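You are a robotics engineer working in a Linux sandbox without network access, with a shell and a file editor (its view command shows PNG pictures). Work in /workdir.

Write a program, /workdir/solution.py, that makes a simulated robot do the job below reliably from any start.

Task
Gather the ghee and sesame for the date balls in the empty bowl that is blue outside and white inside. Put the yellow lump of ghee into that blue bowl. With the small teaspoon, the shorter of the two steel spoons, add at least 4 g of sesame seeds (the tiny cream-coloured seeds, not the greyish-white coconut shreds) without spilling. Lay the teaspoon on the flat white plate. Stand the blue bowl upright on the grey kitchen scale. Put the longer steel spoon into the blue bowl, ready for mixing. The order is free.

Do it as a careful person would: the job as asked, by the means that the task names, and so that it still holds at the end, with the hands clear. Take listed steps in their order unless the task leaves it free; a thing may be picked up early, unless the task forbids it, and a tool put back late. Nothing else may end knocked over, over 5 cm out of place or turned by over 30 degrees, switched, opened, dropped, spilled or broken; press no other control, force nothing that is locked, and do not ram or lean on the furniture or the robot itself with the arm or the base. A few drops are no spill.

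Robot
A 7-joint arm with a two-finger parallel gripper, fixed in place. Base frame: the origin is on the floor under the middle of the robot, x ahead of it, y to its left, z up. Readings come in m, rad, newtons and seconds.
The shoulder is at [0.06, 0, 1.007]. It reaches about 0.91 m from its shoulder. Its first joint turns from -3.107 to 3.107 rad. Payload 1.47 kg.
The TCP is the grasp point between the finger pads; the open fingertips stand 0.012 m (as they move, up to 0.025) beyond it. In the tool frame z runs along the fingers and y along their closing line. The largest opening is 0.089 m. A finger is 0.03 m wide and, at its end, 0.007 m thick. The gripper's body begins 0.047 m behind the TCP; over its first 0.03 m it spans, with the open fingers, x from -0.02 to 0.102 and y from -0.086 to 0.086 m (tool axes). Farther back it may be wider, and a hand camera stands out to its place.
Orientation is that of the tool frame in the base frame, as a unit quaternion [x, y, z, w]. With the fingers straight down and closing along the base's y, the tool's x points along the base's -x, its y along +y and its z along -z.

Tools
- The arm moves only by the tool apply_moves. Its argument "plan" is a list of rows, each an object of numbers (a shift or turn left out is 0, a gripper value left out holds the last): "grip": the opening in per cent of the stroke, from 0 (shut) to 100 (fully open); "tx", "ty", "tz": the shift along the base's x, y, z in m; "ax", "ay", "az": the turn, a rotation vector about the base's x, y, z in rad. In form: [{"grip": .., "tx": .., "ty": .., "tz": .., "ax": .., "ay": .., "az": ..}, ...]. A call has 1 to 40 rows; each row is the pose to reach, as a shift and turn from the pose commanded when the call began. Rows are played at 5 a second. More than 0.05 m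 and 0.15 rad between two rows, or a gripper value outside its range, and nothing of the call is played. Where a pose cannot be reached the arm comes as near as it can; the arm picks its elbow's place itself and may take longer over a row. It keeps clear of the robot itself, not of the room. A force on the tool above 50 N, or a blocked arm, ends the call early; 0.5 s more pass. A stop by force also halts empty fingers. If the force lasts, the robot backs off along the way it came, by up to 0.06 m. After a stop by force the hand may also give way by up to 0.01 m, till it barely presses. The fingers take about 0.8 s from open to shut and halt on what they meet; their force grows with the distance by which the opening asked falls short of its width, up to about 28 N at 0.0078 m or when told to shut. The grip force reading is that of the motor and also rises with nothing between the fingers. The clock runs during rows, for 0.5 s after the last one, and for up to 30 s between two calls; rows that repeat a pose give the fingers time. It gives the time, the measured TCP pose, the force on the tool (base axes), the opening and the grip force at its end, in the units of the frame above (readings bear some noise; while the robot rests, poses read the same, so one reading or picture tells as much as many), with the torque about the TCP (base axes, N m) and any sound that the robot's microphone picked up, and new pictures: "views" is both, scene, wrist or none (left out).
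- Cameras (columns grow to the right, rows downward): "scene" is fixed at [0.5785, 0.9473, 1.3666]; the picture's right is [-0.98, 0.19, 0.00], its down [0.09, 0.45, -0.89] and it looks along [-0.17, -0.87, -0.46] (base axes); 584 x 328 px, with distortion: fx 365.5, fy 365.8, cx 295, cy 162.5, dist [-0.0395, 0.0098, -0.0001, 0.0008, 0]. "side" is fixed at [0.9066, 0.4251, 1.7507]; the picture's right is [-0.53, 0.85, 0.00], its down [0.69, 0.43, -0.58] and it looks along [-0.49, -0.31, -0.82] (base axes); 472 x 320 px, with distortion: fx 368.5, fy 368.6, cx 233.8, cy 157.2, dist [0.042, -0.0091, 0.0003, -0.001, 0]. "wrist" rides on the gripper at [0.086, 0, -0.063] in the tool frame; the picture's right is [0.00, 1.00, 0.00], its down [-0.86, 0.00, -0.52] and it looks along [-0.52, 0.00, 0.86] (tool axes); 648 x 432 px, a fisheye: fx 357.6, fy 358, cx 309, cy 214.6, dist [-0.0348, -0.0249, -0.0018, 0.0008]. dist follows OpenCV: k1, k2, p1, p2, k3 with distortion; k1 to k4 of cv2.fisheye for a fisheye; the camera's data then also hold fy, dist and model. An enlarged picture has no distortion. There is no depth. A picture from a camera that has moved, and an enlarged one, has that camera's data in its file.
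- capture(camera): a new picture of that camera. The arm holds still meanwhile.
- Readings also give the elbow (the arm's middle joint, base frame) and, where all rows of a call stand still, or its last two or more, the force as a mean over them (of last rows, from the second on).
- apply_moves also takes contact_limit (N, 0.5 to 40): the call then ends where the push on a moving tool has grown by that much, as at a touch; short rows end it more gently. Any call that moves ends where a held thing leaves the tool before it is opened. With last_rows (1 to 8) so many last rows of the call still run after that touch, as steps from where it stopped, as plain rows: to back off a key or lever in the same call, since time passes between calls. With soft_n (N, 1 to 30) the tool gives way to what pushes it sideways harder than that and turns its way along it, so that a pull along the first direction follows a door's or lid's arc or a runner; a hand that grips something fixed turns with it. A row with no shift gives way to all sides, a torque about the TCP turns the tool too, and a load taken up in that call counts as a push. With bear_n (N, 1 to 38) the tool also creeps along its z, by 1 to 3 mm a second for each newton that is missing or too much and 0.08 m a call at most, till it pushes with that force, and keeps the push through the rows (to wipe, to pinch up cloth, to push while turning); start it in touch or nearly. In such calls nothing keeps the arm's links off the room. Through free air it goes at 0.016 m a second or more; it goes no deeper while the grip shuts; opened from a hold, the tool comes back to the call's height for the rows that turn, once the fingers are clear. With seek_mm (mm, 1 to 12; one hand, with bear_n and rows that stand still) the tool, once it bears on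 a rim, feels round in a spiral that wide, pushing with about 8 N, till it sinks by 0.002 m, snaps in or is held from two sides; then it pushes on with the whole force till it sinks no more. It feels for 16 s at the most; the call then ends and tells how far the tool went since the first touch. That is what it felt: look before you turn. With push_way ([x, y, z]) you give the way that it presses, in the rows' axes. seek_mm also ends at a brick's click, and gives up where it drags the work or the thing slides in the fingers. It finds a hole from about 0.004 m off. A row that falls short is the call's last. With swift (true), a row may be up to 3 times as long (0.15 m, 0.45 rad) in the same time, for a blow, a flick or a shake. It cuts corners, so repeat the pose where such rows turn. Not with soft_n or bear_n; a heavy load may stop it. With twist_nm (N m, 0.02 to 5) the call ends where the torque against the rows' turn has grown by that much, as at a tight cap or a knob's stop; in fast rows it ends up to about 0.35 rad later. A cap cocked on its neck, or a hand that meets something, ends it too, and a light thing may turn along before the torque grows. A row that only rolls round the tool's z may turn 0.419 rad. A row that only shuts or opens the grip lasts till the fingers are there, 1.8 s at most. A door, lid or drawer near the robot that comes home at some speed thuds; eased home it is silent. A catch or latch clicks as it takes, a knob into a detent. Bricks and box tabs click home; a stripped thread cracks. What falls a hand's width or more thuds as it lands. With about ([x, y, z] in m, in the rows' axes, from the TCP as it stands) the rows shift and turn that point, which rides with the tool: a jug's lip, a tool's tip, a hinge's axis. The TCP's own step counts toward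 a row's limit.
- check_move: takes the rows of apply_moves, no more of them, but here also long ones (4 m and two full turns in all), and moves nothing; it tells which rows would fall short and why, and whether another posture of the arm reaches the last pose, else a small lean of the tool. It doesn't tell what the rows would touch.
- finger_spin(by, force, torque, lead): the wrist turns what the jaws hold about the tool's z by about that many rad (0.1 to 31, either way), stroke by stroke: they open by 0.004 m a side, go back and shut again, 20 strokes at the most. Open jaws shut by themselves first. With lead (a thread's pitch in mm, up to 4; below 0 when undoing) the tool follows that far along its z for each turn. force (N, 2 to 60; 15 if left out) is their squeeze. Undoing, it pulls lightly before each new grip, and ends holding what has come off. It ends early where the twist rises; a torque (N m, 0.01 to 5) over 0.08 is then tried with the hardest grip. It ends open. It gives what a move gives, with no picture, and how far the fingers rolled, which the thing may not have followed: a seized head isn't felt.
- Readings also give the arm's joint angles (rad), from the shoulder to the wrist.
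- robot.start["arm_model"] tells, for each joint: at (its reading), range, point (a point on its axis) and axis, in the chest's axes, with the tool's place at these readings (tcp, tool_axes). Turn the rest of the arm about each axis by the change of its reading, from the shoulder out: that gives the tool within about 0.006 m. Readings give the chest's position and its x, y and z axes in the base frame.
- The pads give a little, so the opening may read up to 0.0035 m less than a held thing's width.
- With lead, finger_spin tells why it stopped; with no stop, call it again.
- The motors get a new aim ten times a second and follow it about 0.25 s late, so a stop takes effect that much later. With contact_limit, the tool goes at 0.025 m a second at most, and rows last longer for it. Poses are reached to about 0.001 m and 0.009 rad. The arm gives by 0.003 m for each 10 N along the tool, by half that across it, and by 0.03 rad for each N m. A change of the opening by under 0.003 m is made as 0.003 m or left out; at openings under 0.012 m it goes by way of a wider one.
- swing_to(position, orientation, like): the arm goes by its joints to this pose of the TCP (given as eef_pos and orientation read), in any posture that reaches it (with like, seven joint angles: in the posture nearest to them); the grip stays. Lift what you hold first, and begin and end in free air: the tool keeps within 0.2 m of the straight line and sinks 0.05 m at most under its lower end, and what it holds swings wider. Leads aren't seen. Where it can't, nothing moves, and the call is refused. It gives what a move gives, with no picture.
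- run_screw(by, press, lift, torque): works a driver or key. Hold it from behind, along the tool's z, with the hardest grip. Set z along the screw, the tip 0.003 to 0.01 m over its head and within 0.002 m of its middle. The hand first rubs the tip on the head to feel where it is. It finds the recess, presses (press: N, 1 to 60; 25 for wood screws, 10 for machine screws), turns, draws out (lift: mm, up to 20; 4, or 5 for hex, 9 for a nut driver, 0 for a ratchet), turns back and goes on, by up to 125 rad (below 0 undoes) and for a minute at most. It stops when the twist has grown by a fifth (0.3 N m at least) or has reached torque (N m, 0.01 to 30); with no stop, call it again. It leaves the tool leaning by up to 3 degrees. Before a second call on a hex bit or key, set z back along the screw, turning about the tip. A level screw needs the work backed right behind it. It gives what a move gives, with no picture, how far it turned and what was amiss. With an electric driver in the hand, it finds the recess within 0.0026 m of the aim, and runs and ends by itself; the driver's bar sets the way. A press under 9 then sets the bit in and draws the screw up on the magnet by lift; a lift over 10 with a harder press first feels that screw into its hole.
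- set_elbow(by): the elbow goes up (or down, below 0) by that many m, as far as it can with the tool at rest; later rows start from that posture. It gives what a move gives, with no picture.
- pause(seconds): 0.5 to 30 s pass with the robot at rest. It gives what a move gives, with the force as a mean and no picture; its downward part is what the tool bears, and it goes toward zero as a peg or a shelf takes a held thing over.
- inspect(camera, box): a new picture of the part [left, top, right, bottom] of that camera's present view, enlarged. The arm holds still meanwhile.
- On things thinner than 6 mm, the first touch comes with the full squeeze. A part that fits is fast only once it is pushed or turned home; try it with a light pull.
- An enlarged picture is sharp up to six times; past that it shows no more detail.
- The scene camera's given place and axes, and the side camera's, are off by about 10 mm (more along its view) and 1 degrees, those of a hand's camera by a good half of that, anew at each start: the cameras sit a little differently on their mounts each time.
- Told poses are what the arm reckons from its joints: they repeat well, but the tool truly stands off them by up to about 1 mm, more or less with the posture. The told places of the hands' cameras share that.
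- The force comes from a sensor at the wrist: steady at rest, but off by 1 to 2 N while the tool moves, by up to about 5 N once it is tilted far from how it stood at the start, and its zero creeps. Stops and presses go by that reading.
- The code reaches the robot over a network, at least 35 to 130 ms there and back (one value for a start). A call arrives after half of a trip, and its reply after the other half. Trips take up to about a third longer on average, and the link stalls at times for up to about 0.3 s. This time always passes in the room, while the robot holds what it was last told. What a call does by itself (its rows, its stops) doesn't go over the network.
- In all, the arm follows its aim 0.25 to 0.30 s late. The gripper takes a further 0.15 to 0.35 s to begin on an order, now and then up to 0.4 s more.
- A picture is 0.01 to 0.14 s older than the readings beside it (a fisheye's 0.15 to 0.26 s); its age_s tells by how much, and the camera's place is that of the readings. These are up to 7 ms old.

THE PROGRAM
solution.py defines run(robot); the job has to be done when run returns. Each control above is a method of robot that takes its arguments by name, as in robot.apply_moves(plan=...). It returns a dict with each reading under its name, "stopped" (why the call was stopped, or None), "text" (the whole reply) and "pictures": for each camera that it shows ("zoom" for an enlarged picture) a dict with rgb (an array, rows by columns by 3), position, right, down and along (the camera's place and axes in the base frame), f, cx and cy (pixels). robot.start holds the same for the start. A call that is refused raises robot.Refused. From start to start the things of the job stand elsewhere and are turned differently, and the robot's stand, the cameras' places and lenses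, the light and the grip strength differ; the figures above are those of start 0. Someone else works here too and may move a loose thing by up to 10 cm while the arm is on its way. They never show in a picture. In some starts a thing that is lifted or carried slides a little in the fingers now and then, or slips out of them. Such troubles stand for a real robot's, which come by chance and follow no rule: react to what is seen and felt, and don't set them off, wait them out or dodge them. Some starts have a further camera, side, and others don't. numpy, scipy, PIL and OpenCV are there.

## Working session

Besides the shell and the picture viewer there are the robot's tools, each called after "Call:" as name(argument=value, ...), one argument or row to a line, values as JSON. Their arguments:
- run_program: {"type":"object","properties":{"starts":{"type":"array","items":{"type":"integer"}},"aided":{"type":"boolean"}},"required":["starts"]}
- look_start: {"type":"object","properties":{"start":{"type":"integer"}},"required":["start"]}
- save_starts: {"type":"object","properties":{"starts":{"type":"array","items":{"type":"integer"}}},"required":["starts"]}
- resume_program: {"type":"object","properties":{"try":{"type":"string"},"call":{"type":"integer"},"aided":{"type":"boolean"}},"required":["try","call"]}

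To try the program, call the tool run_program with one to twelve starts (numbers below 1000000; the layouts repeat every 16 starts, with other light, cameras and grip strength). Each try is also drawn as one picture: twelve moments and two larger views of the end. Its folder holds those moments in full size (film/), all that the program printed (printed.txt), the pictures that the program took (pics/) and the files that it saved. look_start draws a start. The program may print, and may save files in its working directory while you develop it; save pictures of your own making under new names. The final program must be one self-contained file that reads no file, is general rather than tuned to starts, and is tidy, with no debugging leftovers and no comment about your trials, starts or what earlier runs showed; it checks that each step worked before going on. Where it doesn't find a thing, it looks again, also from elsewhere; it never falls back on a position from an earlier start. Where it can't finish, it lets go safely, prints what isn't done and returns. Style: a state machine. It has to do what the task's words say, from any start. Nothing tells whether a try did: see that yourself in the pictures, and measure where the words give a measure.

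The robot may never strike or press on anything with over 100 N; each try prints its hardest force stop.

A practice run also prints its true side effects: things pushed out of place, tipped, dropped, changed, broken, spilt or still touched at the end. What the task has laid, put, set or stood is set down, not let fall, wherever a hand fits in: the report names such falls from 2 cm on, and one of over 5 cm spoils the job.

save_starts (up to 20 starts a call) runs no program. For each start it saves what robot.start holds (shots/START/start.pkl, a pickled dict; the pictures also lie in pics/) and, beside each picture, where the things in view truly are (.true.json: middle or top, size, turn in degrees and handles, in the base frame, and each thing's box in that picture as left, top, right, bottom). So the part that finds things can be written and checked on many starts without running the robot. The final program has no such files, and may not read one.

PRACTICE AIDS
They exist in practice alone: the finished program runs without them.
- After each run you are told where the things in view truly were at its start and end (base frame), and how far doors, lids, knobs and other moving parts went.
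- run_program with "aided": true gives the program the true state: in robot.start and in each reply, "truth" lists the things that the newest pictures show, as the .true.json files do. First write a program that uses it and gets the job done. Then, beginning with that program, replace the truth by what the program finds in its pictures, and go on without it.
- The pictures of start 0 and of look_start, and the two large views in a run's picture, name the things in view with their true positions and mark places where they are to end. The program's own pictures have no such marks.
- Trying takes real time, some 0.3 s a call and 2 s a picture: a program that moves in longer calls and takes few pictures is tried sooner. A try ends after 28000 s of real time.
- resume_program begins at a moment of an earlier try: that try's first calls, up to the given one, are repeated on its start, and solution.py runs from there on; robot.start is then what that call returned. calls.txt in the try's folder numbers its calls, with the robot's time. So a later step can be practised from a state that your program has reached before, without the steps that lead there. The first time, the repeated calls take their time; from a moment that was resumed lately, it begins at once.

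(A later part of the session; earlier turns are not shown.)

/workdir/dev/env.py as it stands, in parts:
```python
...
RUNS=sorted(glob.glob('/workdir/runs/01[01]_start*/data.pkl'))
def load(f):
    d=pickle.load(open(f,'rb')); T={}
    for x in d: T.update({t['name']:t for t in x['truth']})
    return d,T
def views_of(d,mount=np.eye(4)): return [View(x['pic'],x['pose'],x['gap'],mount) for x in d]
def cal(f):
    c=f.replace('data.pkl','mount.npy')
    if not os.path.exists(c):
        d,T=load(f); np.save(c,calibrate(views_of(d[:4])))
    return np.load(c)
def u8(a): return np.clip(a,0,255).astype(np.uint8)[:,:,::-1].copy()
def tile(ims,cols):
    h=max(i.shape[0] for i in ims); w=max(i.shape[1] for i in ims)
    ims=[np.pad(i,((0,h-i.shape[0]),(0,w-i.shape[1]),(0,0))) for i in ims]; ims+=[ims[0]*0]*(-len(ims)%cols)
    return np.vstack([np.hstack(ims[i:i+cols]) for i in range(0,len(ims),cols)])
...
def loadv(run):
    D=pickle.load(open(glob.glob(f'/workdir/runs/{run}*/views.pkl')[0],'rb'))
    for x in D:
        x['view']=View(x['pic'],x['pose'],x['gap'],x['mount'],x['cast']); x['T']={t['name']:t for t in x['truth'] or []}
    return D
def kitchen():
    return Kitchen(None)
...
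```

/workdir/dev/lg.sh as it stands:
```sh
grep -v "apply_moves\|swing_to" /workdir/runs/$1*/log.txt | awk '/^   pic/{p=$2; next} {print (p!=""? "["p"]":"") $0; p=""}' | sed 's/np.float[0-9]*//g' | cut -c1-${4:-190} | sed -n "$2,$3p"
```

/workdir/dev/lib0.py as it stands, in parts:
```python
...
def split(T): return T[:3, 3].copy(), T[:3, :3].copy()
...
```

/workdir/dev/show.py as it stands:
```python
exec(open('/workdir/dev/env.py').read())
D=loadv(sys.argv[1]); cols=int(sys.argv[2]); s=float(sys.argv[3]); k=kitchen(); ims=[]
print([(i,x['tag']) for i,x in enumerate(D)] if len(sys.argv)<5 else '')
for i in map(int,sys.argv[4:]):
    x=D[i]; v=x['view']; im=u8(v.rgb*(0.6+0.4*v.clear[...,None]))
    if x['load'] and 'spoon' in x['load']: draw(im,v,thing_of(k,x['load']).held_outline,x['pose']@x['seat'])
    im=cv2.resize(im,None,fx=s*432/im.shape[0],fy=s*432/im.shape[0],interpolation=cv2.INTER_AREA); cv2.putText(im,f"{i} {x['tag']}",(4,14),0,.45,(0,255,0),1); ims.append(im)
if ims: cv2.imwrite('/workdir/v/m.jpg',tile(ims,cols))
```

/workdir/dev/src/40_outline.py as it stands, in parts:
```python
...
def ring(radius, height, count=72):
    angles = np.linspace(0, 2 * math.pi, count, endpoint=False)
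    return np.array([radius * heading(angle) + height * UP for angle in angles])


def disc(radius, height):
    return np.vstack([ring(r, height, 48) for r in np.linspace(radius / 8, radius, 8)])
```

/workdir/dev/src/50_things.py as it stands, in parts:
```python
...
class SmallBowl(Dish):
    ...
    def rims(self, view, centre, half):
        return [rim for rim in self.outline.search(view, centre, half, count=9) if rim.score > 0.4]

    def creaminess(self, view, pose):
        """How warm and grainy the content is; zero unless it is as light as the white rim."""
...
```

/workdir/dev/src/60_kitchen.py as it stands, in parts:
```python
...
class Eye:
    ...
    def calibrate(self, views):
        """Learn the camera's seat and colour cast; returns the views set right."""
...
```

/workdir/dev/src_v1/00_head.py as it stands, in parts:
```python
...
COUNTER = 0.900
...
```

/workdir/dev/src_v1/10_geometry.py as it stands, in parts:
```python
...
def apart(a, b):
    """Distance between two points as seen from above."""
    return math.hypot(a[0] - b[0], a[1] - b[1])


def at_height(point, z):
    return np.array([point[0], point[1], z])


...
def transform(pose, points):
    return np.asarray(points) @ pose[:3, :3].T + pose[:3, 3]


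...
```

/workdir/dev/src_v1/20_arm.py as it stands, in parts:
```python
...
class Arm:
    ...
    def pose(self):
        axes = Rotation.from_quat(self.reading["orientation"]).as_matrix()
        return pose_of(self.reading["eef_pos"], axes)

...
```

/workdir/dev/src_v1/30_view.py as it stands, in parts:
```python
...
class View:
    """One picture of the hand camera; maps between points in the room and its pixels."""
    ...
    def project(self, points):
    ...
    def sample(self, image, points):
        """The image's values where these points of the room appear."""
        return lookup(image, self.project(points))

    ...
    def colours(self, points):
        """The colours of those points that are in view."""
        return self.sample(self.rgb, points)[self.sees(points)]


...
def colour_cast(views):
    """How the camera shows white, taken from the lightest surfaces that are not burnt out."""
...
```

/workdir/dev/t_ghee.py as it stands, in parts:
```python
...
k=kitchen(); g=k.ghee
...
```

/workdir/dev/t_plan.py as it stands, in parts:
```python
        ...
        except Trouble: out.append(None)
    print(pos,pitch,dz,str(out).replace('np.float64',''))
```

```bash
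cd /workdir; bash dev/lg.sh 015_start109 8 70 170; echo; bash dev/lg.sh 015_start114 1 50 150
```

```text
   sight blue bowl (0.81, [0.43, 0.082, 0.9]) err [-0.001, 0.0, 0.0] yaw 0/142.0 tilt 0/0
   sight blue bowl (0.67, [0.428, 0.08, 0.9]) err [-0.003, -0.002, 0.0] yaw 0/142.0 tilt 0/0
   sight sesame ((0.33), [0.686, 0.213, 0.9]) err [-0.002, -0.0, 0.0] yaw 0/-45.0 tilt 0/0
   sight sesame ((0.35), [0.686, 0.212, 0.9]) err [-0.002, -0.001, 0.0] yaw 0/-45.0 tilt 0/0
   sight ghee ((0.93), [0.316, 0.319, 0.905]) err [-0.003, 0.001, 0.0] yaw 0/None tilt 0/None
   sight ghee ((0.97), [0.317, 0.317, 0.905]) err [-0.002, -0.001, 0.0] yaw 0/None tilt 0/None
   sight ghee ((0.59), [0.325, 0.307, 0.905]) err [0.006, -0.011, 0.0] yaw 0/None tilt 0/None
   sight teaspoon (0.79, [0.535, 0.461, 0.9]) err [0.0, -0.0, 0.0] yaw -123/-124.0 tilt 0/0
   sight teaspoon (0.73, [0.534, 0.461, 0.9]) err [-0.001, -0.0, 0.0] yaw -124/-124.0 tilt 0/0
   sight long spoon (0.73, [0.675, -0.131, 0.9]) err [0.001, -0.002, 0.0] yaw 145/144.0 tilt 0/0
[4]   sight sesame ((0.38), [0.686, 0.212, 0.9]) err [-0.002, -0.001, 0.0] yaw 0/-45.0 tilt 0/0
take_ghee 27.8
[5]   sight ghee ((0.94), [0.316, 0.317, 0.905]) err [-0.003, -0.001, 0.0] yaw 0/None tilt 0/None
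put_ghee 48.2
[6]   sight blue bowl (0.64, [0.429, 0.082, 0.9]) err [-0.002, -0.0, 0.0] yaw 0/142.0 tilt 0/0
[7]   sight ghee ((0.91), [0.446, 0.083, 0.909]) err [-0.001, 0.0, 0.002] yaw 0/None tilt 0/None
take_teaspoon 62.5
[8]   sight teaspoon (0.76, [0.534, 0.46, 0.9]) err [-0.001, -0.001, 0.0] yaw -124/-124.0 tilt 0/0
TROUBLE the fingers missed the teaspoon
recover 78.0
take_teaspoon 81.4
[9]   sight teaspoon (0.74, [0.441, 0.453, 0.9]) err [-0.002, -0.001, -0.0] yaw -130/-130.0 tilt 14/18
[10]   sight teaspoon (0.63, [0.441, 0.453, 0.9]) err [-0.002, -0.001, -0.0] yaw -130/-130.0 tilt 14/18
TROUBLE the fingers met something on their way down
recover 95.6
take_teaspoon 99.2
[11]   sight teaspoon (0.62, [0.442, 0.453, 0.9]) err [-0.001, -0.0, -0.0] yaw -131/-130.0 tilt 14/18
TROUBLE the fingers met something on their way down
recover 108.2
take_teaspoon 111.6
[12]   sight teaspoon (0.63, [0.442, 0.453, 0.9]) err [-0.001, -0.001, -0.0] yaw -130/-130.0 tilt 14/18
TROUBLE the fingers met something on their way down
recover 120.8
take_teaspoon 124.2
[13]   sight teaspoon (0.63, [0.442, 0.453, 0.9]) err [-0.001, -0.001, -0.0] yaw -131/-130.0 tilt 14/18
TROUBLE the fingers met something on their way down
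recover 133.2
take_teaspoon 136.6
[14]   sight teaspoon (0.64, [0.442, 0.453, 0.9]) err [-0.002, -0.001, -0.0] yaw -130/-130.0 tilt 14/18
[15]   track True 0.74 moved [-0.001, 0.001, 0.0] [0.001, 0.067, 0.005] angles [3.137, 0.085, 0.002] err [-0.0, -0.001, -0.001] yaw -129/-131.0 tilt 15/15
lay_teaspoon 151.2
[16]   track True 0.75 moved [-0.001, 0.0, -0.0] [0.0, 0.016, -0.019] angles [-3.127, 0.068, 0.002] err [-0.0, -0.0, -0.002] yaw 142/142.0 tilt 1/3
   sight plate (0.87, [0.316, 0.318, 0.9]) err [-0.002, 0.0, 0.0] yaw 0/-45.0 tilt 0/0
[17]   sight teaspoon (0.64, [0.314, 0.32, 0.905]) err [-0.003, 0.001, -0.001] yaw 143/143.0 tilt 0/0
take_teaspoon 166.2
[18]   sight teaspoon (0.72, [0.317, 0.317, 0.905]) err [0.0, -0.002, -0.001] yaw 143/143.0 tilt 0/0
[19]   track True 0.69 moved [-0.0, -0.0, 0.0] [-0.0, -0.046, 0.003] angles [-0.0, 0.106, -0.002] err [0.001, -0.001, -0.0] yaw 143/143.0 tilt 3/0
lay_teaspoon 184.4
[20]   track True 0.72 moved [-0.0, 0.0, -0.0] [-0.0, 0.001, -0.006] angles [0.005, 0.107, -0.002] err [0.0, -0.002, -0.0] yaw 142/142.0 tilt 0/3
   sight plate (0.87, [0.319, 0.317, 0.9]) err [0.001, -0.001, 0.0] yaw 0/-45.0 tilt 0/0
[21]   sight teaspoon (0.72, [0.318, 0.317, 0.905]) err [-0.0, -0.002, -0.001] yaw 143/143.0 tilt 0/0
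take_bowl 196.2
[22]   sight blue bowl (0.71, [0.433, 0.081, 0.9]) err [0.001, -0.001, 0.0] yaw 0/142.0 tilt 0/0
put_bowl 209.4
[23]   sight scale (0.82, [0.409, 0.586, 0.9]) err [-0.0, -0.001, 0.0] yaw 47/-43.0 tilt 0/0
[24]   sight blue bowl (0.49, [0.419, 0.599, 0.918]) err [-0.001, 0.001, 0.0] yaw 0/-172.0 tilt 0/0
[25]   sight ghee ((0.87), [0.427, 0.609, 0.927]) err [-0.003, -0.001, 0.002] yaw 0/None tilt 0/None
take_long_spoon 228.3
[26]   sight long spoon (0.73, [0.672, -0.128, 0.9]) err [-0.002, 0.001, 0.0] yaw 144/144.0 tilt 0/0
[27]   track True 0.77 moved [-0.001, 0.002, 0.0] [0.0, 0.018, -0.002] angles [-3.139, -0.012, 0.0] err [-0.002, -0.0, 0.0] yaw 144/144.0 tilt 1/2
put_long_spoon 241.4
[28]   track True 0.75 moved [-0.001, -0.002, -0.0] [-0.0, 0.011, -0.006] angles [-3.133, -0.023, 0.0] err [-0.0, 0.001, -0.0] yaw -122/-122.0 tilt 28/27
   sight blue bowl (0.8, [0.418, 0.595, 0.918]) err [-0.002, -0.003, 0.0] yaw 0/-172.0 tilt 0/0

survey 0.0
[3]   sight plate (0.84, [0.318, 0.319, 0.9]) err [-0.0, 0.001, 0.0] yaw 0/-45.0 tilt 0/0
   sight plate (0.78, [0.318, 0.318, 0.9]) err [0.0, 0.0, 0.0] yaw 0/-45.0 tilt 0/0
   sight plate (0.84, [0.319, 0.318, 0.9]) err [0.001, -0.0, 0.0] yaw 0/-45.0 tilt 0/0
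   sight scale (0.74, [0.413, 0.585, 0.9]) 
   sight blue bowl (0.76, [0.407, 0.131, 0.9]) err [0.0, 0.001, 0.0] yaw 0/-127.0 tilt 0/0
   sight blue bowl (0.83, [0.408, 0.131, 0.9]) err [0.001, 0.001, 0.0] yaw 0/-127.0 tilt 0/0
   sight sesame ((0.2), [0.888, 0.265, 0.9]) err [0.2, 0.052, 0.0] yaw 0/-45.0 tilt 0/0
   sight ghee ((0.98), [0.317, 0.32, 0.905]) err [-0.002, 0.002, 0.0] yaw 0/None tilt 0/None
   sight ghee ((0.95), [0.318, 0.318, 0.905]) err [-0.001, 0.0, 0.0] yaw 0/None tilt 0/None
   sight teaspoon (0.77, [0.504, 0.486, 0.9]) err [0.002, 0.002, 0.0] yaw -123/-124.0 tilt 0/0
   sight teaspoon (0.72, [0.502, 0.488, 0.9]) err [0.0, 0.004, 0.0] yaw -124/-124.0 tilt 0/0
   sight long spoon (0.72, [0.55, -0.011, 0.9]) err [0.001, 0.001, 0.0] yaw -127/-128.0 tilt 0/0
   sight long spoon (0.66, [0.551, -0.011, 0.9]) err [0.002, 0.001, 0.0] yaw -127/-128.0 tilt 0/0
[4]   sight sesame ((0.1), [0.918, 0.374, 0.9]) err [0.23, 0.161, 0.0] yaw 0/-45.0 tilt 0/0
take_ghee 27.5
[5]   sight ghee ((0.95), [0.316, 0.319, 0.905]) err [-0.003, 0.001, 0.0] yaw 0/None tilt 0/None
put_ghee 49.9
[6]   sight blue bowl (0.52, [0.404, 0.13, 0.9]) err [-0.003, -0.0, 0.0] yaw 0/-127.0 tilt 0/0
[7]   sight ghee ((0.92), [0.417, 0.135, 0.909]) err [-0.0, 0.003, 0.001] yaw 0/None tilt 0/None
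take_teaspoon 64.4
[8]   sight teaspoon (0.75, [0.5, 0.484, 0.9]) err [-0.002, -0.0, 0.0] yaw -124/-124.0 tilt 0/0
[9]   track True 0.71 moved [-0.0, -0.002, 0.0] [-0.001, 0.065, 0.004] angles [3.139, 0.08, -0.001] err [-0.002, 0.0, -0.001] yaw -124/-123.0 tilt 4/3
lay_teaspoon 79.8
[10]   track True 0.72 moved [0.002, -0.001, 0.0] [0.0, -0.066, -0.006] angles [-3.138, 0.146, -0.001] err [-0.0, -0.004, 0.001] yaw -41/-41.0 tilt 4/
   sight plate (0.69, [0.318, 0.316, 0.9]) err [0.0, -0.002, 0.0] yaw 0/-45.0 tilt 0/0
[11]   sight teaspoon (0.58, [0.318, 0.318, 0.905]) err [-0.001, -0.002, -0.001] yaw -40/-40.0 tilt 0/3
take_teaspoon 94.1
[12]   sight teaspoon (0.62, [0.319, 0.323, 0.905]) err [0.0, 0.003, -0.001] yaw -40/-40.0 tilt 0/3
[13]   track True 0.44 moved [0.0, -0.001, -0.0] [0.001, -0.064, 0.048] angles [-0.05, 0.094, -0.002] err [-0.001, 0.0, -0.0] yaw -37/-41.0 tilt 4/2
scoop 112.7
TROUBLE the place is out of reach
recover 112.7
scoop 114.8
TROUBLE the place is out of reach
recover 114.8
scoop 116.6
TROUBLE the place is out of reach
recover 116.6
take_teaspoon 128.9
[14]   sight teaspoon (0.64, [0.321, 0.324, 0.905]) err [0.001, 0.003, -0.001] yaw -41/-40.0 tilt 0/5
[15]   track True 0.45 moved [-0.0, -0.001, -0.0] [0.0, -0.071, 0.045] angles [-0.04, 0.072, 0.002] err [-0.001, 0.001, -0.001] yaw -38/-41.0 tilt 4/1
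scoop 143.0
TROUBLE the place is out of reach
recover 143.0
scoop 145.0
TROUBLE the place is out of reach
recover 145.0
scoop 146.8
TROUBLE the place is out of reach
```

```bash
cd /workdir; python dev/show.py 015_start114 3 0.75 0 1 2 3 4 13; cp v/m.jpg v/m1.jpg;  python dev/show.py 015_start105 3 0.75 5 6 9 11 33 36; cp v/m.jpg v/m2.jpg; grep -n -B6 -A3 "missed the teaspoon" runs/015_start109/log.txt | cut -c1-170
```

```text
64-   pic 8 capture
65-   sight teaspoon (0.76, [0.534, 0.46, 0.9]) err [-0.001, -0.001, 0.0] yaw -124/-124.0 tilt 0/0
66-   apply_moves 4 t 71.8 p [0.536, 0.462, 0.97] F [0.4, 0.2, 0.1] gap 0.0225 gf 0.1 q7 -0.213 q3 0.059 
67-   apply_moves 12 t 75.1 p [0.539, 0.467, 0.928] F [0.0, 0.2, 0.7] gap 0.0221 gf 0.0 q7 -0.229 q3 0.012 stopped in row 12: the force on the tool changed by as much as 
68-   apply_moves 4 t 76.5 p [0.539, 0.467, 0.929] F [0.4, 0.4, 0.1] gap 0.0225 gf 0.0 q7 -0.229 q3 0.012 
69-   apply_moves 2 t 78.0 p [0.539, 0.467, 0.929] F [0.1, 0.6, -0.2] gap 0.0 gf 21.4 q7 -0.229 q3 0.012 
70:TROUBLE the fingers missed the teaspoon
71-recover 78.0
72-   apply_moves 2 t 79.4 p [0.539, 0.467, 0.929] F [0.3, 0.8, -0.1] gap 0.0199 gf 0.0 q7 -0.229 q3 0.012 
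73-   apply_moves 7 t 81.4 p [0.534, 0.46, 0.988] F [-0.1, 0.2, -0.1] gap 0.0199 gf 0.1 q7 -0.225 q3 0.017 
```

View /workdir/v/m1.jpg

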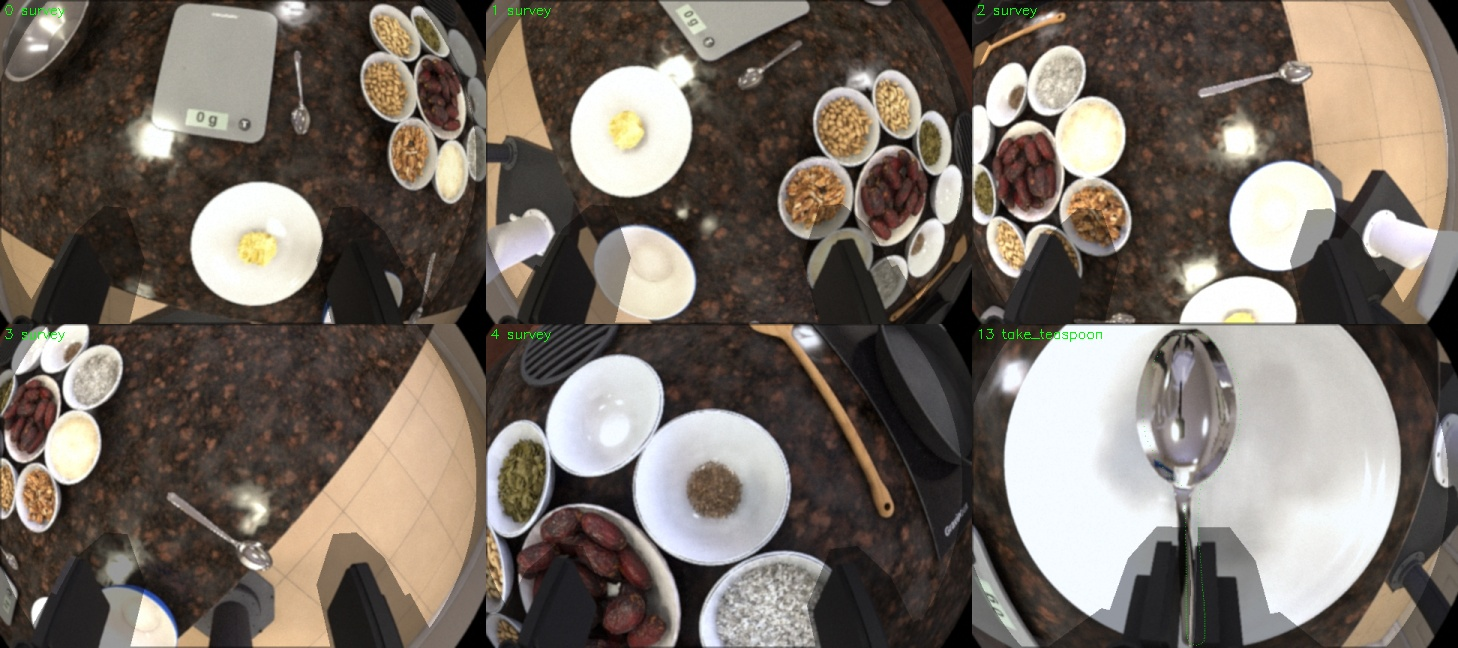

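View /workdir/v/m2.jpg

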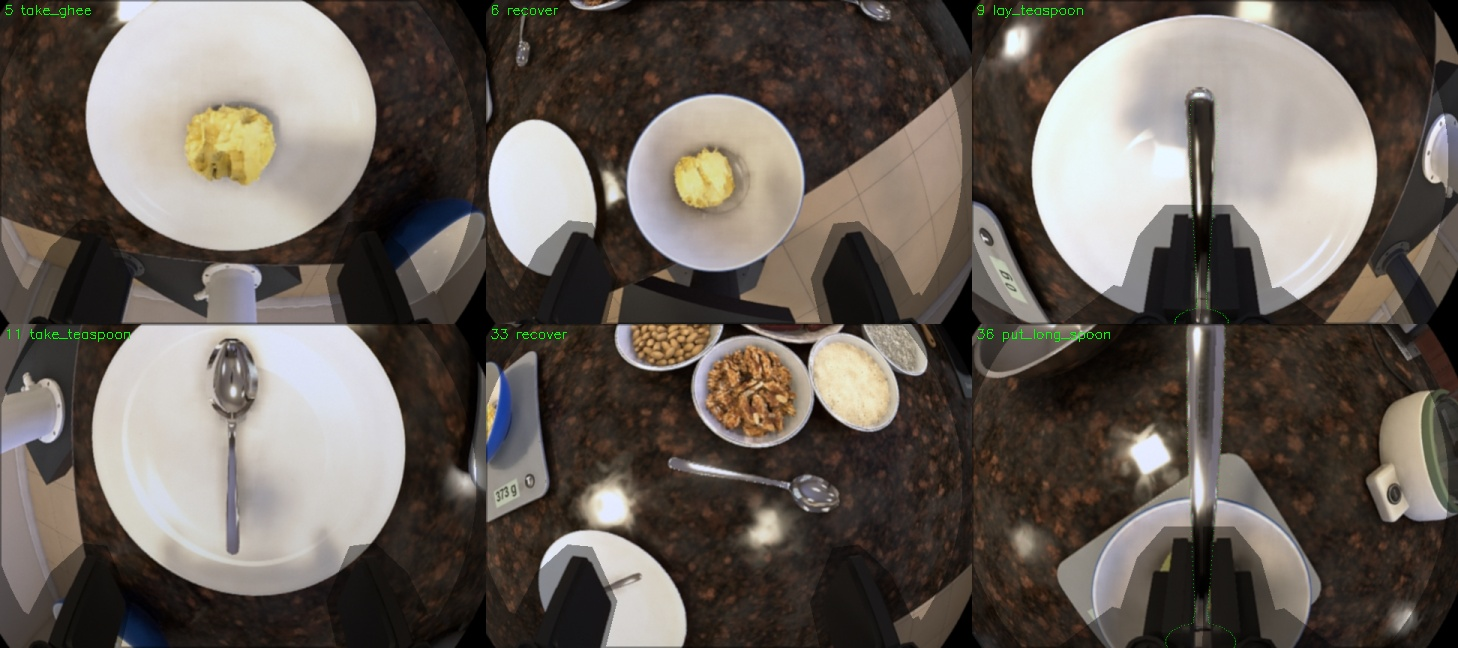

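```bash
cd /workdir; awk '/^take_long_spoon 349/,/^withdraw/' runs/015_start105/log.txt | cut -c1-150; python - <<'E'
exec(open('dev/env.py').read())
D=loadv('015_start105')
for i in (1,31,32,33,34,35,36,37):
    T=D[i]['T']; print(i,[(n,t['centre']) for n,t in T.items() if 'walnut' in n][:4], len([n for n in T if 'walnut' in n]))
T={}
for x in D[:5]: T.update(x['T'])
for n,t in T.items():
    if 'walnut' not in n or 'bowl' in n: print(n,t.get('centre'),t.get('size'))
E
python dev/show.py 015_start105 3 0.6 33 34 35
```

```text
take_long_spoon 349.2
   swing_to 0 t 352.2 p [0.57, 0.232, 1.09] F [0.0, 0.7, 0.3] gap 0.0889 gf 0.0 q7 -1.489 q3 0.021 
   apply_moves 6 t 354.0 p [0.57, 0.23, 0.995] F [0.1, -0.1, 0.1] gap 0.0889 gf 0.1 q7 -1.569 q3 0.019 
   pic 34 capture
   sight long spoon (0.72, [0.54, 0.251, 0.9]) err [0.002, 0.003, -0.0] yaw -72/-72.0 tilt 14/14
   apply_moves 5 t 356.0 p [0.56, 0.248, 0.972] F [-0.3, -1.2, 1.8] gap 0.022 gf 0.0 q7 -1.501 q3 0.014 
   apply_moves 12 t 359.0 p [0.548, 0.252, 0.934] F [-1.1, 0.1, 1.8] gap 0.022 gf 0.1 q7 -1.506 q3 0.023 stopped in row 12: the force on the tool chan
   apply_moves 4 t 360.4 p [0.549, 0.252, 0.935] F [-1.0, 0.1, 1.5] gap 0.022 gf 0.1 q7 -1.506 q3 0.023 
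   apply_moves 2 t 362.0 p [0.549, 0.252, 0.935] F [-0.2, -0.3, 0.1] gap 0.0073 gf 26.1 q7 -1.504 q3 0.023 
   apply_moves 6 t 363.7 p [0.548, 0.252, 0.962] F [0.2, 0.1, -0.7] gap 0.0073 gf 26.3 q7 -1.492 q3 0.028 
   pic 35 capture
   track True 0.8 moved [0.0, 0.001, -0.0] [0.0, 0.033, -0.021] angles [-3.118, 0.12, 0.006] err [-0.0, 0.002, -0.001] yaw -74/-73.0 tilt 14/13
put_long_spoon 363.7
   apply_moves 22 t 369.2 p [0.418, 0.629, 1.065] F [0.2, 0.2, -0.4] gap 0.0073 gf 25.7 q7 -1.005 q3 0.278 
   pic 36 capture
   track True 0.75 moved [-0.001, 0.0, -0.0] [-0.0, -0.014, 0.006] angles [-3.124, 0.133, 0.005] err [0.0, 0.003, 0.001] yaw -75/-76.0 tilt 27/27
   sight blue bowl (0.61, [0.427, 0.596, 0.918]) err [0.001, -0.001, 0.0] yaw 0/68.0 tilt 0/0
   apply_moves 7 t 371.4 p [0.419, 0.625, 1.02] F [0.2, 0.0, -0.5] gap 0.0073 gf 26.1 q7 -1.08 q3 0.251 
   apply_moves 11 t 374.2 p [0.418, 0.624, 0.999] F [0.1, -0.5, 0.8] gap 0.0073 gf 26.4 q7 -1.117 q3 0.269 stopped in row 11: the force on the tool ch
   apply_moves 2 t 375.6 p [0.418, 0.625, 0.999] F [0.0, 0.2, 0.0] gap 0.0192 gf 0.0 q7 -1.115 q3 0.269 
   apply_moves 7 t 377.5 p [0.428, 0.592, 1.048] F [0.2, 0.3, 0.0] gap 0.0192 gf 0.0 q7 -1.122 q3 0.274 
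   apply_moves 4 t 378.9 p [0.427, 0.592, 1.09] F [0.2, 0.2, -0.2] gap 0.0192 gf 0.1 q7 -1.065 q3 0.271 
   swing_to 0 t 380.9 p [0.406, 0.561, 1.12] F [0.4, 0.3, -0.4] gap 0.0192 gf 0.1 q7 0.012 q3 0.04 
   apply_moves 4 t 382.8 p [0.406, 0.562, 1.119] F [0.3, 0.4, -0.4] gap 0.0889 gf 0.0 q7 0.0 q3 0.044 
   pic 37 capture
withdraw 382.8
1 [('walnut piece', [0.613, 0.305, 0.929]), ('walnut half', [0.62, 0.281, 0.932])] 2
31 [('walnut half', [0.64, 0.311, 0.941]), ('walnut bowl', [0.611, 0.3, 0.925]), ('walnut piece', [0.613, 0.305, 0.929])] 3
32 [('walnut half', [0.64, 0.311, 0.941]), ('walnut bowl', [0.611, 0.3, 0.925]), ('walnut piece', [0.613, 0.305, 0.929])] 3
33 [('walnut piece', [0.584, 0.324, 0.925]), ('walnut half', [0.589, 0.287, 0.922])] 2
34 [('walnut piece', [0.579, 0.303, 0.929]), ('walnut half', [0.589, 0.287, 0.922])] 2
35 [('walnut half', [0.597, 0.295, 0.936]), ('walnut piece', [0.615, 0.273, 0.932])] 2
36 [] 0
37 [('walnut piece', [0.588, 0.312, 0.93])] 1
ghee lump [0.319, 0.318, 0.919] None
cereal bowl [0.41, 0.106, 0.934] [0.15, 0.148, 0.068]
teaspoon [0.534, 0.453, 0.907] [0.14, 0.029, 0.014]
sesame bowl [0.688, 0.213, 0.925] [0.115, 0.114, 0.049]
side plate [0.318, 0.318, 0.91] [0.2, 0.197, 0.02]
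kitchen scale pan None [0.146, 0.14]
spoon [0.677, 0.021, 0.909] [0.189, 0.039, 0.018]
kitchen scale tare button [0.399, 0.483, 0.919] None
kitchen scale [0.413, 0.584, 0.909] [0.17, 0.22, 0.018]
coconut bowl [0.801, 0.183, 0.925] [0.115, 0.114, 0.049]
```

View /workdir/v/m.jpg

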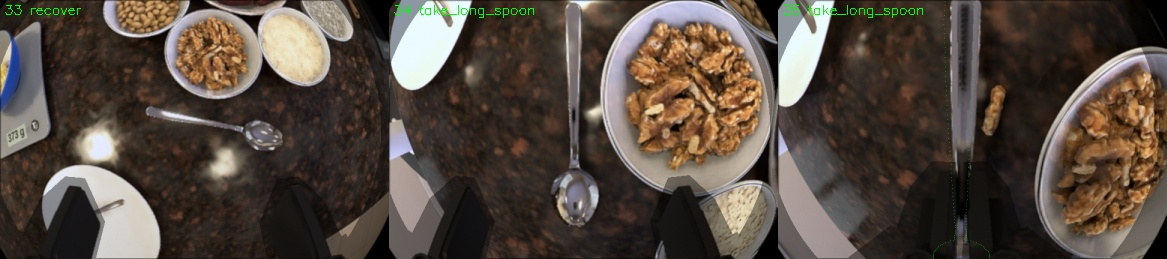

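```bash
cd /workdir; cat > dev/t_ses.py <<'E'
exec(open('/workdir/dev/env.py').read())
D=loadv(sys.argv[1]); k=kitchen()
m,c=D[4]['mount'],D[4]['cast']; print(c)
for i in range(5):
    x=D[i]; v=View(x['pic'],x['pose'],x['gap'],m,c)
    for r in k.sesame.rims(v,at_height(v.pose[:3,3],COUNTER),0.3):
        p=r.pose; surface=transform(p,disc(0.036,.04)); content=v.colours(surface); rim=v.colours(transform(p,ring(0.055,0.048)))
        if len(content) and len(rim): print(i,round(r.score,2),p[:2,3].round(3),round(k.sesame.creaminess(v,p),2),len(content),np.median(content,axis=0).round(),np.percentile(rim,80,axis=0).round())
E
python dev/t_ses.py 015_start114; cat dev/t_find.py; ls runs/*/views.pkl runs/*/data.pkl | wc -l; ls shots
```

```text
[1.0357 1.0089 0.9554]
0 0.68 [0.631 0.414] 0.0 384 [164. 130.  86.] [211. 211. 215.]
0 0.65 [0.61 0.3 ] 0.0 384 [159. 118.  78.] [200. 197. 198.]
1 0.77 [0.611 0.3  ] 0.0 384 [154. 112.  75.] [207. 204. 215.]
1 0.68 [0.632 0.414] 0.0 384 [169. 134.  89.] [216. 218. 229.]
1 0.64 [0.723 0.486] 0.0 384 [196. 166. 118.] [222. 222. 232.]
2 0.78 [0.801 0.184] 0.0 384 [201. 197. 189.] [246. 252. 264.]
2 0.78 [0.611 0.3  ] 0.0 384 [172. 127.  86.] [237. 239. 251.]
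2 0.73 [0.687 0.214] 0.07 384 [246. 252. 254.] [246. 252. 263.]
3 0.77 [0.688 0.213] 0.15 384 [246. 252. 239.] [245. 250. 263.]
3 0.77 [0.802 0.184] 0.0 384 [194. 191. 187.] [245. 251. 265.]
3 0.65 [0.888 0.265] 0.2 384 [225. 223. 230.] [246. 252. 267.]
3 0.46 [0.416 0.117] 0.09 383 [245. 246. 236.] [245. 248. 252.]
4 0.86 [0.801 0.184] 0.0 331 [182. 179. 176.] [225. 229. 239.]
4 0.79 [0.887 0.263] 0.0 384 [141. 129. 125.] [235. 243. 261.]
4 0.74 [0.918 0.374] 0.09 384 [220. 221. 227.] [240. 247. 264.]
4 0.74 [0.833 0.452] 0.0 384 [103.  92.  55.] [227. 232. 247.]
exec(open('/workdir/dev/env.py').read())
tea,lng=Spoon('teaspoon',.14,.585),Spoon('spoon',.189,.5); tea.other,lng.other=lng,tea
O={'teaspoon':tea,'spoon':lng,'cereal bowl':BlueBowl(),'side plate':Plate(),'kitchen scale':Scale(),'sesame bowl':SmallBowl('s'),'ghee lump':Ghee()}
res={n:[] for n in O}
for f in RUNS:
    d,T=load(f); cast=colour_cast(views_of(d[:4])); V=[View(x['pic'],x['pose'],x['gap'],cal(f),cast) for x in d]
    for name,o in O.items():
        c=np.array(T[name]['centre']); s=''
        for i,v in enumerate(V):
            x=o.find(v,at_height(v.pose[:3,3],COUNTER+(.005 if 'ghee' in name else 0)),0.3 if i<4 else 0.2)
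            if x is None: s+='   -  '
            else:
                e=apart(x.pose[:3,3],c); bad=e>0.012
                if 'spoon' in name or 'scale' in name: bad|=abs(wrap(bearing(x.pose[:3,0])-math.radians(T[name]['yaw']+(90 if 'scale' in name else 0))))>.1
                s+=f" {x.score*100:2.0f}"+('!!!' if bad else f"e{e*1000:<2.0f}")
        res[name].append(f.split('/')[-2][-3:]+s)
names=list(O)
for k in range(0,7,3):
    print(names[k:k+3])
    for r in zip(*[res[n] for n in names[k:k+3]]): print(' | '.join(r))
26
0
1
10
11
12
13
14
15
2
3
4
5
6
7
8
9
```

```bash
cd /workdir; cat > dev/mk_bowls.py <<'E'
exec(open('/workdir/dev/env.py').read())
from multiprocessing import Pool
def work(f):
    k=kitchen(); out=[]
    if f.endswith('data.pkl'):
        d,T=load(f); c=colour_cast(views_of(d[:4])); m=cal(f); idx=range(len(d))
    else:
        d=pickle.load(open(f,'rb')); T={}
        if len(d)<6: return []
        for x in d[:5]: T.update({t['name']:t for t in x['truth'] or []})
        m,c=d[5]['mount'],d[5]['cast']; idx=range(5)
    for i in idx:
        x=d[i]; v=View(x['pic'],x['pose'],x['gap'],m,c)
        for r in k.sesame.rims(v,at_height(v.pose[:3,3],COUNTER),0.35):
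            if r.score<0.5: continue
            p=r.pose[:3,3]; lab=[n for n,t in T.items() if t.get('centre') and ('bowl' in n or 'plate' in n) and apart(t['centre'],p)<(0.02 if 'ses' in n or 'coco' in n or 'wal' in n else .07)]
            out.append(dict(run=f,i=i,pic=x['pic'],pose=x['pose'],gap=x['gap'],m=m,c=c,rim=r.pose,score=r.score,lab=lab[0] if lab else 'other',dist=np.linalg.norm(v.pose[:3,3]-p)))
    return out
fs=sorted(glob.glob('/workdir/runs/01*/views.pkl'))+RUNS
with Pool(4) as p: R=sum(p.map(work,fs),[])
pickle.dump(R,open('/workdir/dev/bowls.pkl','wb')); print(len(R),Counter(r['lab'] for r in R))
E
nproc; time python dev/mk_bowls.py
```

```text
2
774 Counter({'other': 426, 'sesame bowl': 148, 'coconut bowl': 91, 'pistachio bowl': 89, 'cereal bowl': 8, 'walnut bowl': 6, 'cardamom bowl': 6})
real	0m12.880s
user	0m21.739s
sys	0m2.670s
```

```bash
cd /workdir; cat > dev/t_bowls.py <<'E'
exec(open('/workdir/dev/env.py').read())
import matplotlib; matplotlib.use('Agg'); import matplotlib.pyplot as plt
R=pickle.load(open('/workdir/dev/bowls.pkl','rb')); cache={}
F=[]
for r in R:
    key=(r['run'],r['i'])
    if key not in cache: cache={key:View(r['pic'],r['pose'],r['gap'],r['m'],r['c'])}
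    v=cache[key]; p=r['rim']; surface=transform(p,disc(0.036,.04)); content=v.colours(surface); rim=v.colours(transform(p,ring(0.055,0.048)))
    if len(content)<200 or len(rim)<20: continue
    w=np.percentile(rim,80,axis=0); c=content/w
    light=np.percentile(c.mean(axis=1),10)
    red,green,blue=np.median(c,axis=0); warm=(red-blue)/green
    shade=np.log(v.rgb[...,2]+20); g=cv2.GaussianBlur(shade,(0,0),.9)-cv2.GaussianBlur(shade,(0,0),2.2); grain=np.median(np.abs(v.sample(g,surface)))
    r0,g0,b0=np.median(content,axis=0); burnt=np.mean(content[:,0]*r['c'][0]>250)
    F.append((r['lab'],light,warm,grain,r['dist'],burnt,(r0-b0)/g0,r['run'][14:26],r['i'],p[:2,3].round(2)))
fig,ax=plt.subplots(2,2,figsize=(12,8))
for row,(lo,hi) in enumerate(((0.36,1),(0,0.36))):
  for lab in sorted(set(f[0] for f in F)):
    A=np.array([f[1:7] for f in F if f[0]==lab and lo<f[4]<hi]).reshape(-1,6)
    ax[row,0].plot(A[:,0],A[:,1],'.',label=lab); A=A[A[:,0]>.7]; ax[row,1].plot(A[:,2],A[:,1],'.')
ax[0,0].legend(); plt.tight_layout(); plt.savefig('/workdir/v/p.png',dpi=80)
for f in F:
    if f[0]=='sesame bowl' and (f[2]<.1 or f[1]<.8) or f[0]!='sesame bowl' and f[1]>.72 and f[2]>.04: print(f[0],np.round(f[1:7],3),*f[7:])
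E
python dev/t_bowls.py
```

```text
Traceback (most recent call last):
  File "/workdir/dev/t_bowls.py", line 2, in <module>
    import matplotlib; matplotlib.use('Agg'); import matplotlib.pyplot as plt
    ^^^^^^^^^^^^^^^^^
ModuleNotFoundError: No module named 'matplotlib'
```

View /workdir/v/p.png

```text
The path /workdir/v/p.png does not exist. Please provide a valid path.
```

```bash
cd /workdir; python - <<'E'
s=open('dev/t_bowls.py').read()
s=s.replace("import matplotlib; matplotlib.use('Agg'); import matplotlib.pyplot as plt\n","")
a=s.index('fig,ax'); b=s.index('for f in F:\n    if f[0]==')
s=s[:a]+'''for lo,hi in ((0.36,1),(0,0.36)):
  for lab in sorted(set(f[0] for f in F)):
    A=np.array([f[1:7] for f in F if f[0]==lab and lo<f[4]<hi and f[1]>.6]).reshape(-1,6)
    if len(A): print(lo,lab,len(A),*[np.percentile(A[:,j],(0,10,50,90,100)).round(3) for j in range(3)])
'''+s[b:]
open('dev/t_bowls.py','w').write(s)
E
python dev/t_bowls.py
```

```text
0.36 cereal bowl 5 [0.979 0.979 1.004 1.004 1.005] [0.062 0.062 0.124 0.137 0.146] [0.004 0.004 0.004 0.005 0.005]
0.36 coconut bowl 35 [0.6   0.607 0.637 0.684 0.718] [0.091 0.12  0.153 0.188 0.206] [0.017 0.019 0.023 0.026 0.03 ]
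0.36 other 23 [0.606 0.638 0.817 0.857 0.879] [0.033 0.052 0.124 0.165 0.196] [0.006 0.007 0.008 0.021 0.026]
0.36 sesame bowl 100 [0.812 0.902 0.963 1.011 1.039] [0.031 0.143 0.247 0.305 0.352] [0.004 0.006 0.007 0.012 0.017]
0 cereal bowl 1 [0.893 0.893 0.893 0.893 0.893] [0.089 0.089 0.089 0.089 0.089] [0.003 0.003 0.003 0.003 0.003]
0 coconut bowl 23 [0.601 0.604 0.635 0.651 0.689] [0.094 0.105 0.153 0.178 0.201] [0.026 0.029 0.034 0.038 0.043]
0 other 3 [0.623 0.668 0.848 0.85  0.85 ] [0.062 0.062 0.064 0.141 0.161] [0.003 0.003 0.003 0.029 0.035]
0 sesame bowl 29 [0.77  0.788 0.85  0.891 0.913] [0.162 0.242 0.272 0.297 0.302] [0.008 0.009 0.012 0.013 0.017]
other [ 0.814  0.064  0.009  0.605  0.    -0.044] 012_start107 2 [0.88 0.41]
other [ 0.813  0.046  0.008  0.605  0.    -0.046] 013_start107 2 [0.88 0.41]
sesame bowl [ 0.957  0.049  0.004  0.433  1.    -0.009] 014_start114 2 [0.69 0.21]
sesame bowl [0.953 0.068 0.005 0.475 1.    0.012] 014_start114 3 [0.69 0.21]
other [ 0.848  0.064  0.003  0.276  0.102 -0.031] 014_start114 4 [0.92 0.37]
other [0.879 0.082 0.007 0.599 0.    0.005] 014_start20/ 2 [0.88 0.41]
other [0.798 0.134 0.009 0.625 0.016 0.001] 015_start108 3 [0.92 0.3 ]
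sesame bowl [0.788 0.302 0.017 0.269 0.01  0.223] 015_start108 4 [0.69 0.14]
sesame bowl [0.788 0.261 0.012 0.25  0.471 0.208] 015_start109 4 [0.69 0.21]
other [0.817 0.127 0.007 0.557 0.01  0.034] 015_start111 2 [0.85 0.37]
cereal bowl [0.979 0.124 0.004 0.483 0.    0.135] 015_start111 3 [0.4  0.13]
cereal bowl [0.979 0.124 0.004 0.483 0.    0.135] 015_start111 3 [0.4  0.13]
sesame bowl [0.77  0.274 0.013 0.246 0.    0.221] 015_start111 4 [0.62 0.21]
other [ 0.842  0.163  0.007  0.622  0.    -0.024] 015_start112 3 [0.92 0.3 ]
sesame bowl [0.781 0.294 0.012 0.262 0.169 0.211] 015_start112 4 [0.69 0.14]
sesame bowl [ 0.958  0.031  0.004  0.433  1.    -0.033] 015_start114 2 [0.69 0.21]
sesame bowl [0.943 0.096 0.005 0.475 0.997 0.029] 015_start114 3 [0.69 0.21]
other [ 0.85   0.062  0.003  0.276  0.089 -0.033] 015_start114 4 [0.92 0.37]
other [ 0.81   0.118  0.008  0.602  0.01  -0.001] 010_start100 2 [0.88 0.41]
other [ 0.826  0.084  0.007  0.61   0.    -0.027] 010_start101 2 [0.88 0.41]
other [ 0.861  0.11   0.008  0.608  0.    -0.006] 010_start102 2 [0.88 0.41]
other [0.833 0.072 0.009 0.595 0.    0.028] 011_start104 2 [0.88 0.41]
other [0.839 0.116 0.006 0.574 0.005 0.046] 011_start106 2 [0.88 0.34]
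other [ 0.823  0.049  0.009  0.605  0.    -0.048] 011_start107 2 [0.88 0.41]
cereal bowl [0.893 0.089 0.003 0.333 0.    0.071] 011_start107 5 [0.52 0.14]
other [ 0.797  0.138  0.009  0.625  0.016 -0.001] 011_start108 3 [0.92 0.3 ]
other [0.857 0.147 0.007 0.568 0.    0.022] 011_start110 2 [0.85 0.37]
cereal bowl [1.005 0.146 0.004 0.501 0.    0.139] 011_start110 3 [0.38 0.12]
other [0.823 0.139 0.007 0.558 0.013 0.036] 011_start111 2 [0.85 0.37]
cereal bowl [1.004 0.062 0.005 0.486 0.    0.144] 011_start111 3 [0.4  0.13]
cereal bowl [1.004 0.062 0.005 0.486 0.    0.144] 011_start111 3 [0.4  0.13]
other [ 0.857  0.165  0.008  0.623  0.    -0.024] 011_start112 3 [0.92 0.3 ]
sesame bowl [ 0.96   0.046  0.004  0.433  1.    -0.021] 011_start114 2 [0.69 0.21]
sesame bowl [0.946 0.088 0.005 0.476 1.    0.02 ] 011_start114 3 [0.69 0.21]
```

```bash
cd /workdir; cat > dev/t_cal.py <<'E'
exec(open('/workdir/dev/env.py').read())
def finger_offset(x,m):
    v=View(x['pic'],x['pose'],x['gap'],m); ys=np.arange(-.03,.03,.0001); out=[]
    for z in (0.020,0.016,0.012):
        P=transform(x['pose'],[(0.015,y,z) for y in ys]); s=v.sample(v.rgb,P).mean(axis=1)
        dark=s<0.5*np.percentile(s,90)
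        if dark[:20].any() or dark[-20:].any(): continue
        i=np.nonzero(dark)[0]
        if len(i): out.append((ys[i[0]]+ys[i[-1]])/2)
    return np.median(out)*1000 if out else np.nan
for f in sorted(glob.glob('/workdir/runs/01[345]*/views.pkl')):
    D=pickle.load(open(f,'rb'))
    L=[x for x in D if x['tag']=='lay_teaspoon' and x['load']]
    H=[x for x in D if x['tag']=='take_teaspoon' and not x['load']]
    G=[x for x in D if x['tag']=='take_long_spoon' and not x['load']]
    if not L or not G: continue
    t=time.time()
    ms=[np.eye(4)]+[calibrate(views_of(s)) for s in (D[:4],D[:5],D[:4]+H[:1],D[:4]+H[:1]+G[:1])]
    print(f[14:26],[round(finger_offset(L[0],m),1) if m is not None else None for m in ms],round(time.time()-t,1), [np.round(m[:3,3]*1000,1).tolist() for m in ms[1:] if m is not None])
E
python dev/t_cal.py 2>&1 | sed 's/np.float64//g'
```

```text
013_start107 [(0.3), (1.0), (1.0), (0.7), (0.1)] 1.9 [[0.6, 2.1, 0.4], [0.5, 1.1, 0.5], [0.3, 1.4, 0.5], [-0.6, 0.6, 0.4]]
014_start105 [(-1.0), (0.2), (0.2), (0.3), (-0.1)] 1.9 [[1.8, -1.5, 17.6], [1.8, -2.7, 17.6], [1.8, -1.7, 17.6], [1.4, -2.6, 17.5]]
014_start107 [(0.1), (1.1), (0.6), (0.7), (-0.0)] 1.7 [[1.0, 2.2, 0.4], [0.4, 0.9, 0.6], [0.4, 2.1, 0.5], [-0.4, 1.1, 0.4]]
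014_start114 [(-7.5), (-2.0), (-2.3), (-2.0), (-0.6)] 1.9 [[3.2, -0.6, 20.6], [2.9, -0.5, 20.7], [3.2, -1.5, 20.6], [5.2, -4.4, 19.5]]
014_start20/ [(0.7), (0.8), (0.6), (0.8), (0.4)] 2.0 [[0.0, 0.1, 6.6], [-0.2, -0.3, 6.8], [0.0, -0.3, 6.6], [-0.5, -0.9, 6.6]]
015_start105 [(-0.7), (1.1), (1.0), (1.1), (0.8)] 2.1 [[2.4, -2.5, 17.3], [2.2, -2.9, 17.4], [2.4, -2.5, 17.3], [2.0, -2.3, 17.3]]
015_start108 [(-3.2), (0.8), (0.7), (0.9), (0.8)] 1.8 [[4.1, -1.8, -8.8], [4.0, -3.0, -8.6], [4.3, -2.3, -8.8], [4.1, -3.3, -8.9]]
015_start109 [(-2.2), (1.1), (1.0), (1.2), (1.1)] 2.0 [[3.5, -3.7, 10.2], [3.4, -4.6, 10.5], [3.6, -4.1, 10.3], [3.5, -4.6, 10.3]]
015_start111 [(2.2), (0.9), (1.1), (1.3), (0.4)] 1.8 [[-1.6, -3.4, 14.0], [-1.4, -3.3, 13.8], [-1.1, -3.7, 13.9], [-2.3, -4.2, 13.9]]
015_start112 [(-2.8), (0.1), (0.1), (0.1), (0.0)] 1.8 [[3.5, 5.5, -1.8], [3.3, 5.4, -1.7], [3.3, 5.5, -1.8], [3.3, 4.8, -2.0]]
015_start114 [(-7.0), (-1.9), (-2.0), (-1.6), (-0.7)] 1.8 [[3.4, -0.5, 20.4], [3.2, -0.4, 20.5], [3.9, -2.0, 20.1], [5.2, -4.3, 19.2]]
```

```bash
cd /workdir; cat > dev/t_lean.py <<'E'
exec(open('/workdir/dev/env.py').read())
k=kitchen(); sp=k.long_spoon; ims=[]
for f in sorted(glob.glob('/workdir/runs/01[345]*/views.pkl')):
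    D=loadv(f.split('/')[-2]); idx=[i for i,x in enumerate(D) if x['tag']=='put_long_spoon' and not x['load']]
    if not idx: continue
    x=D[idx[-1]]; v=x['view']; t=x['T'].get('spoon'); b=x['T'].get('cereal bowl')
    print(f[14:26],t and (t['centre'],t.get('yaw'),t.get('tilt')),b and b['centre'])
    c=v.project(np.array(b['centre'])).astype(int); ims.append(u8(v.rgb)[max(0,c[1]-190):c[1]+120,c[0]-150:c[0]+150])
cv2.imwrite('/workdir/v/m.jpg',tile(ims,5))
E
python dev/t_lean.py
```

```text
013_start107 ([0.402, 0.665, 0.975], -117.0, 29) [0.384, 0.627, 0.952]
014_start105 ([0.444, 0.633, 0.975], -119.0, 27) [0.424, 0.595, 0.952]
014_start107 ([0.408, 0.669, 0.975], -118.0, 26) [0.388, 0.631, 0.952]
014_start114 ([0.447, 0.623, 0.979], -112.0, 81) [0.422, 0.593, 0.952]
014_start20/ ([0.408, 0.67, 0.978], -117.0, 29) [0.389, 0.631, 0.952]
015_start105 ([0.415, 0.634, 0.976], -75.0, 23) [0.426, 0.597, 0.952]
015_start108 ([0.449, 0.562, 0.975], -126.0, 26) [0.424, 0.527, 0.952]
015_start109 ([0.442, 0.635, 0.975], -121.0, 26) [0.42, 0.598, 0.952]
015_start111 ([0.387, 0.624, 0.975], -139.0, 27) [0.355, 0.596, 0.952]
015_start112 ([0.451, 0.563, 0.975], -125.0, 27) [0.426, 0.527, 0.952]
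015_start114 ([0.445, 0.629, 0.975], -122.0, 26) [0.422, 0.594, 0.952]
```

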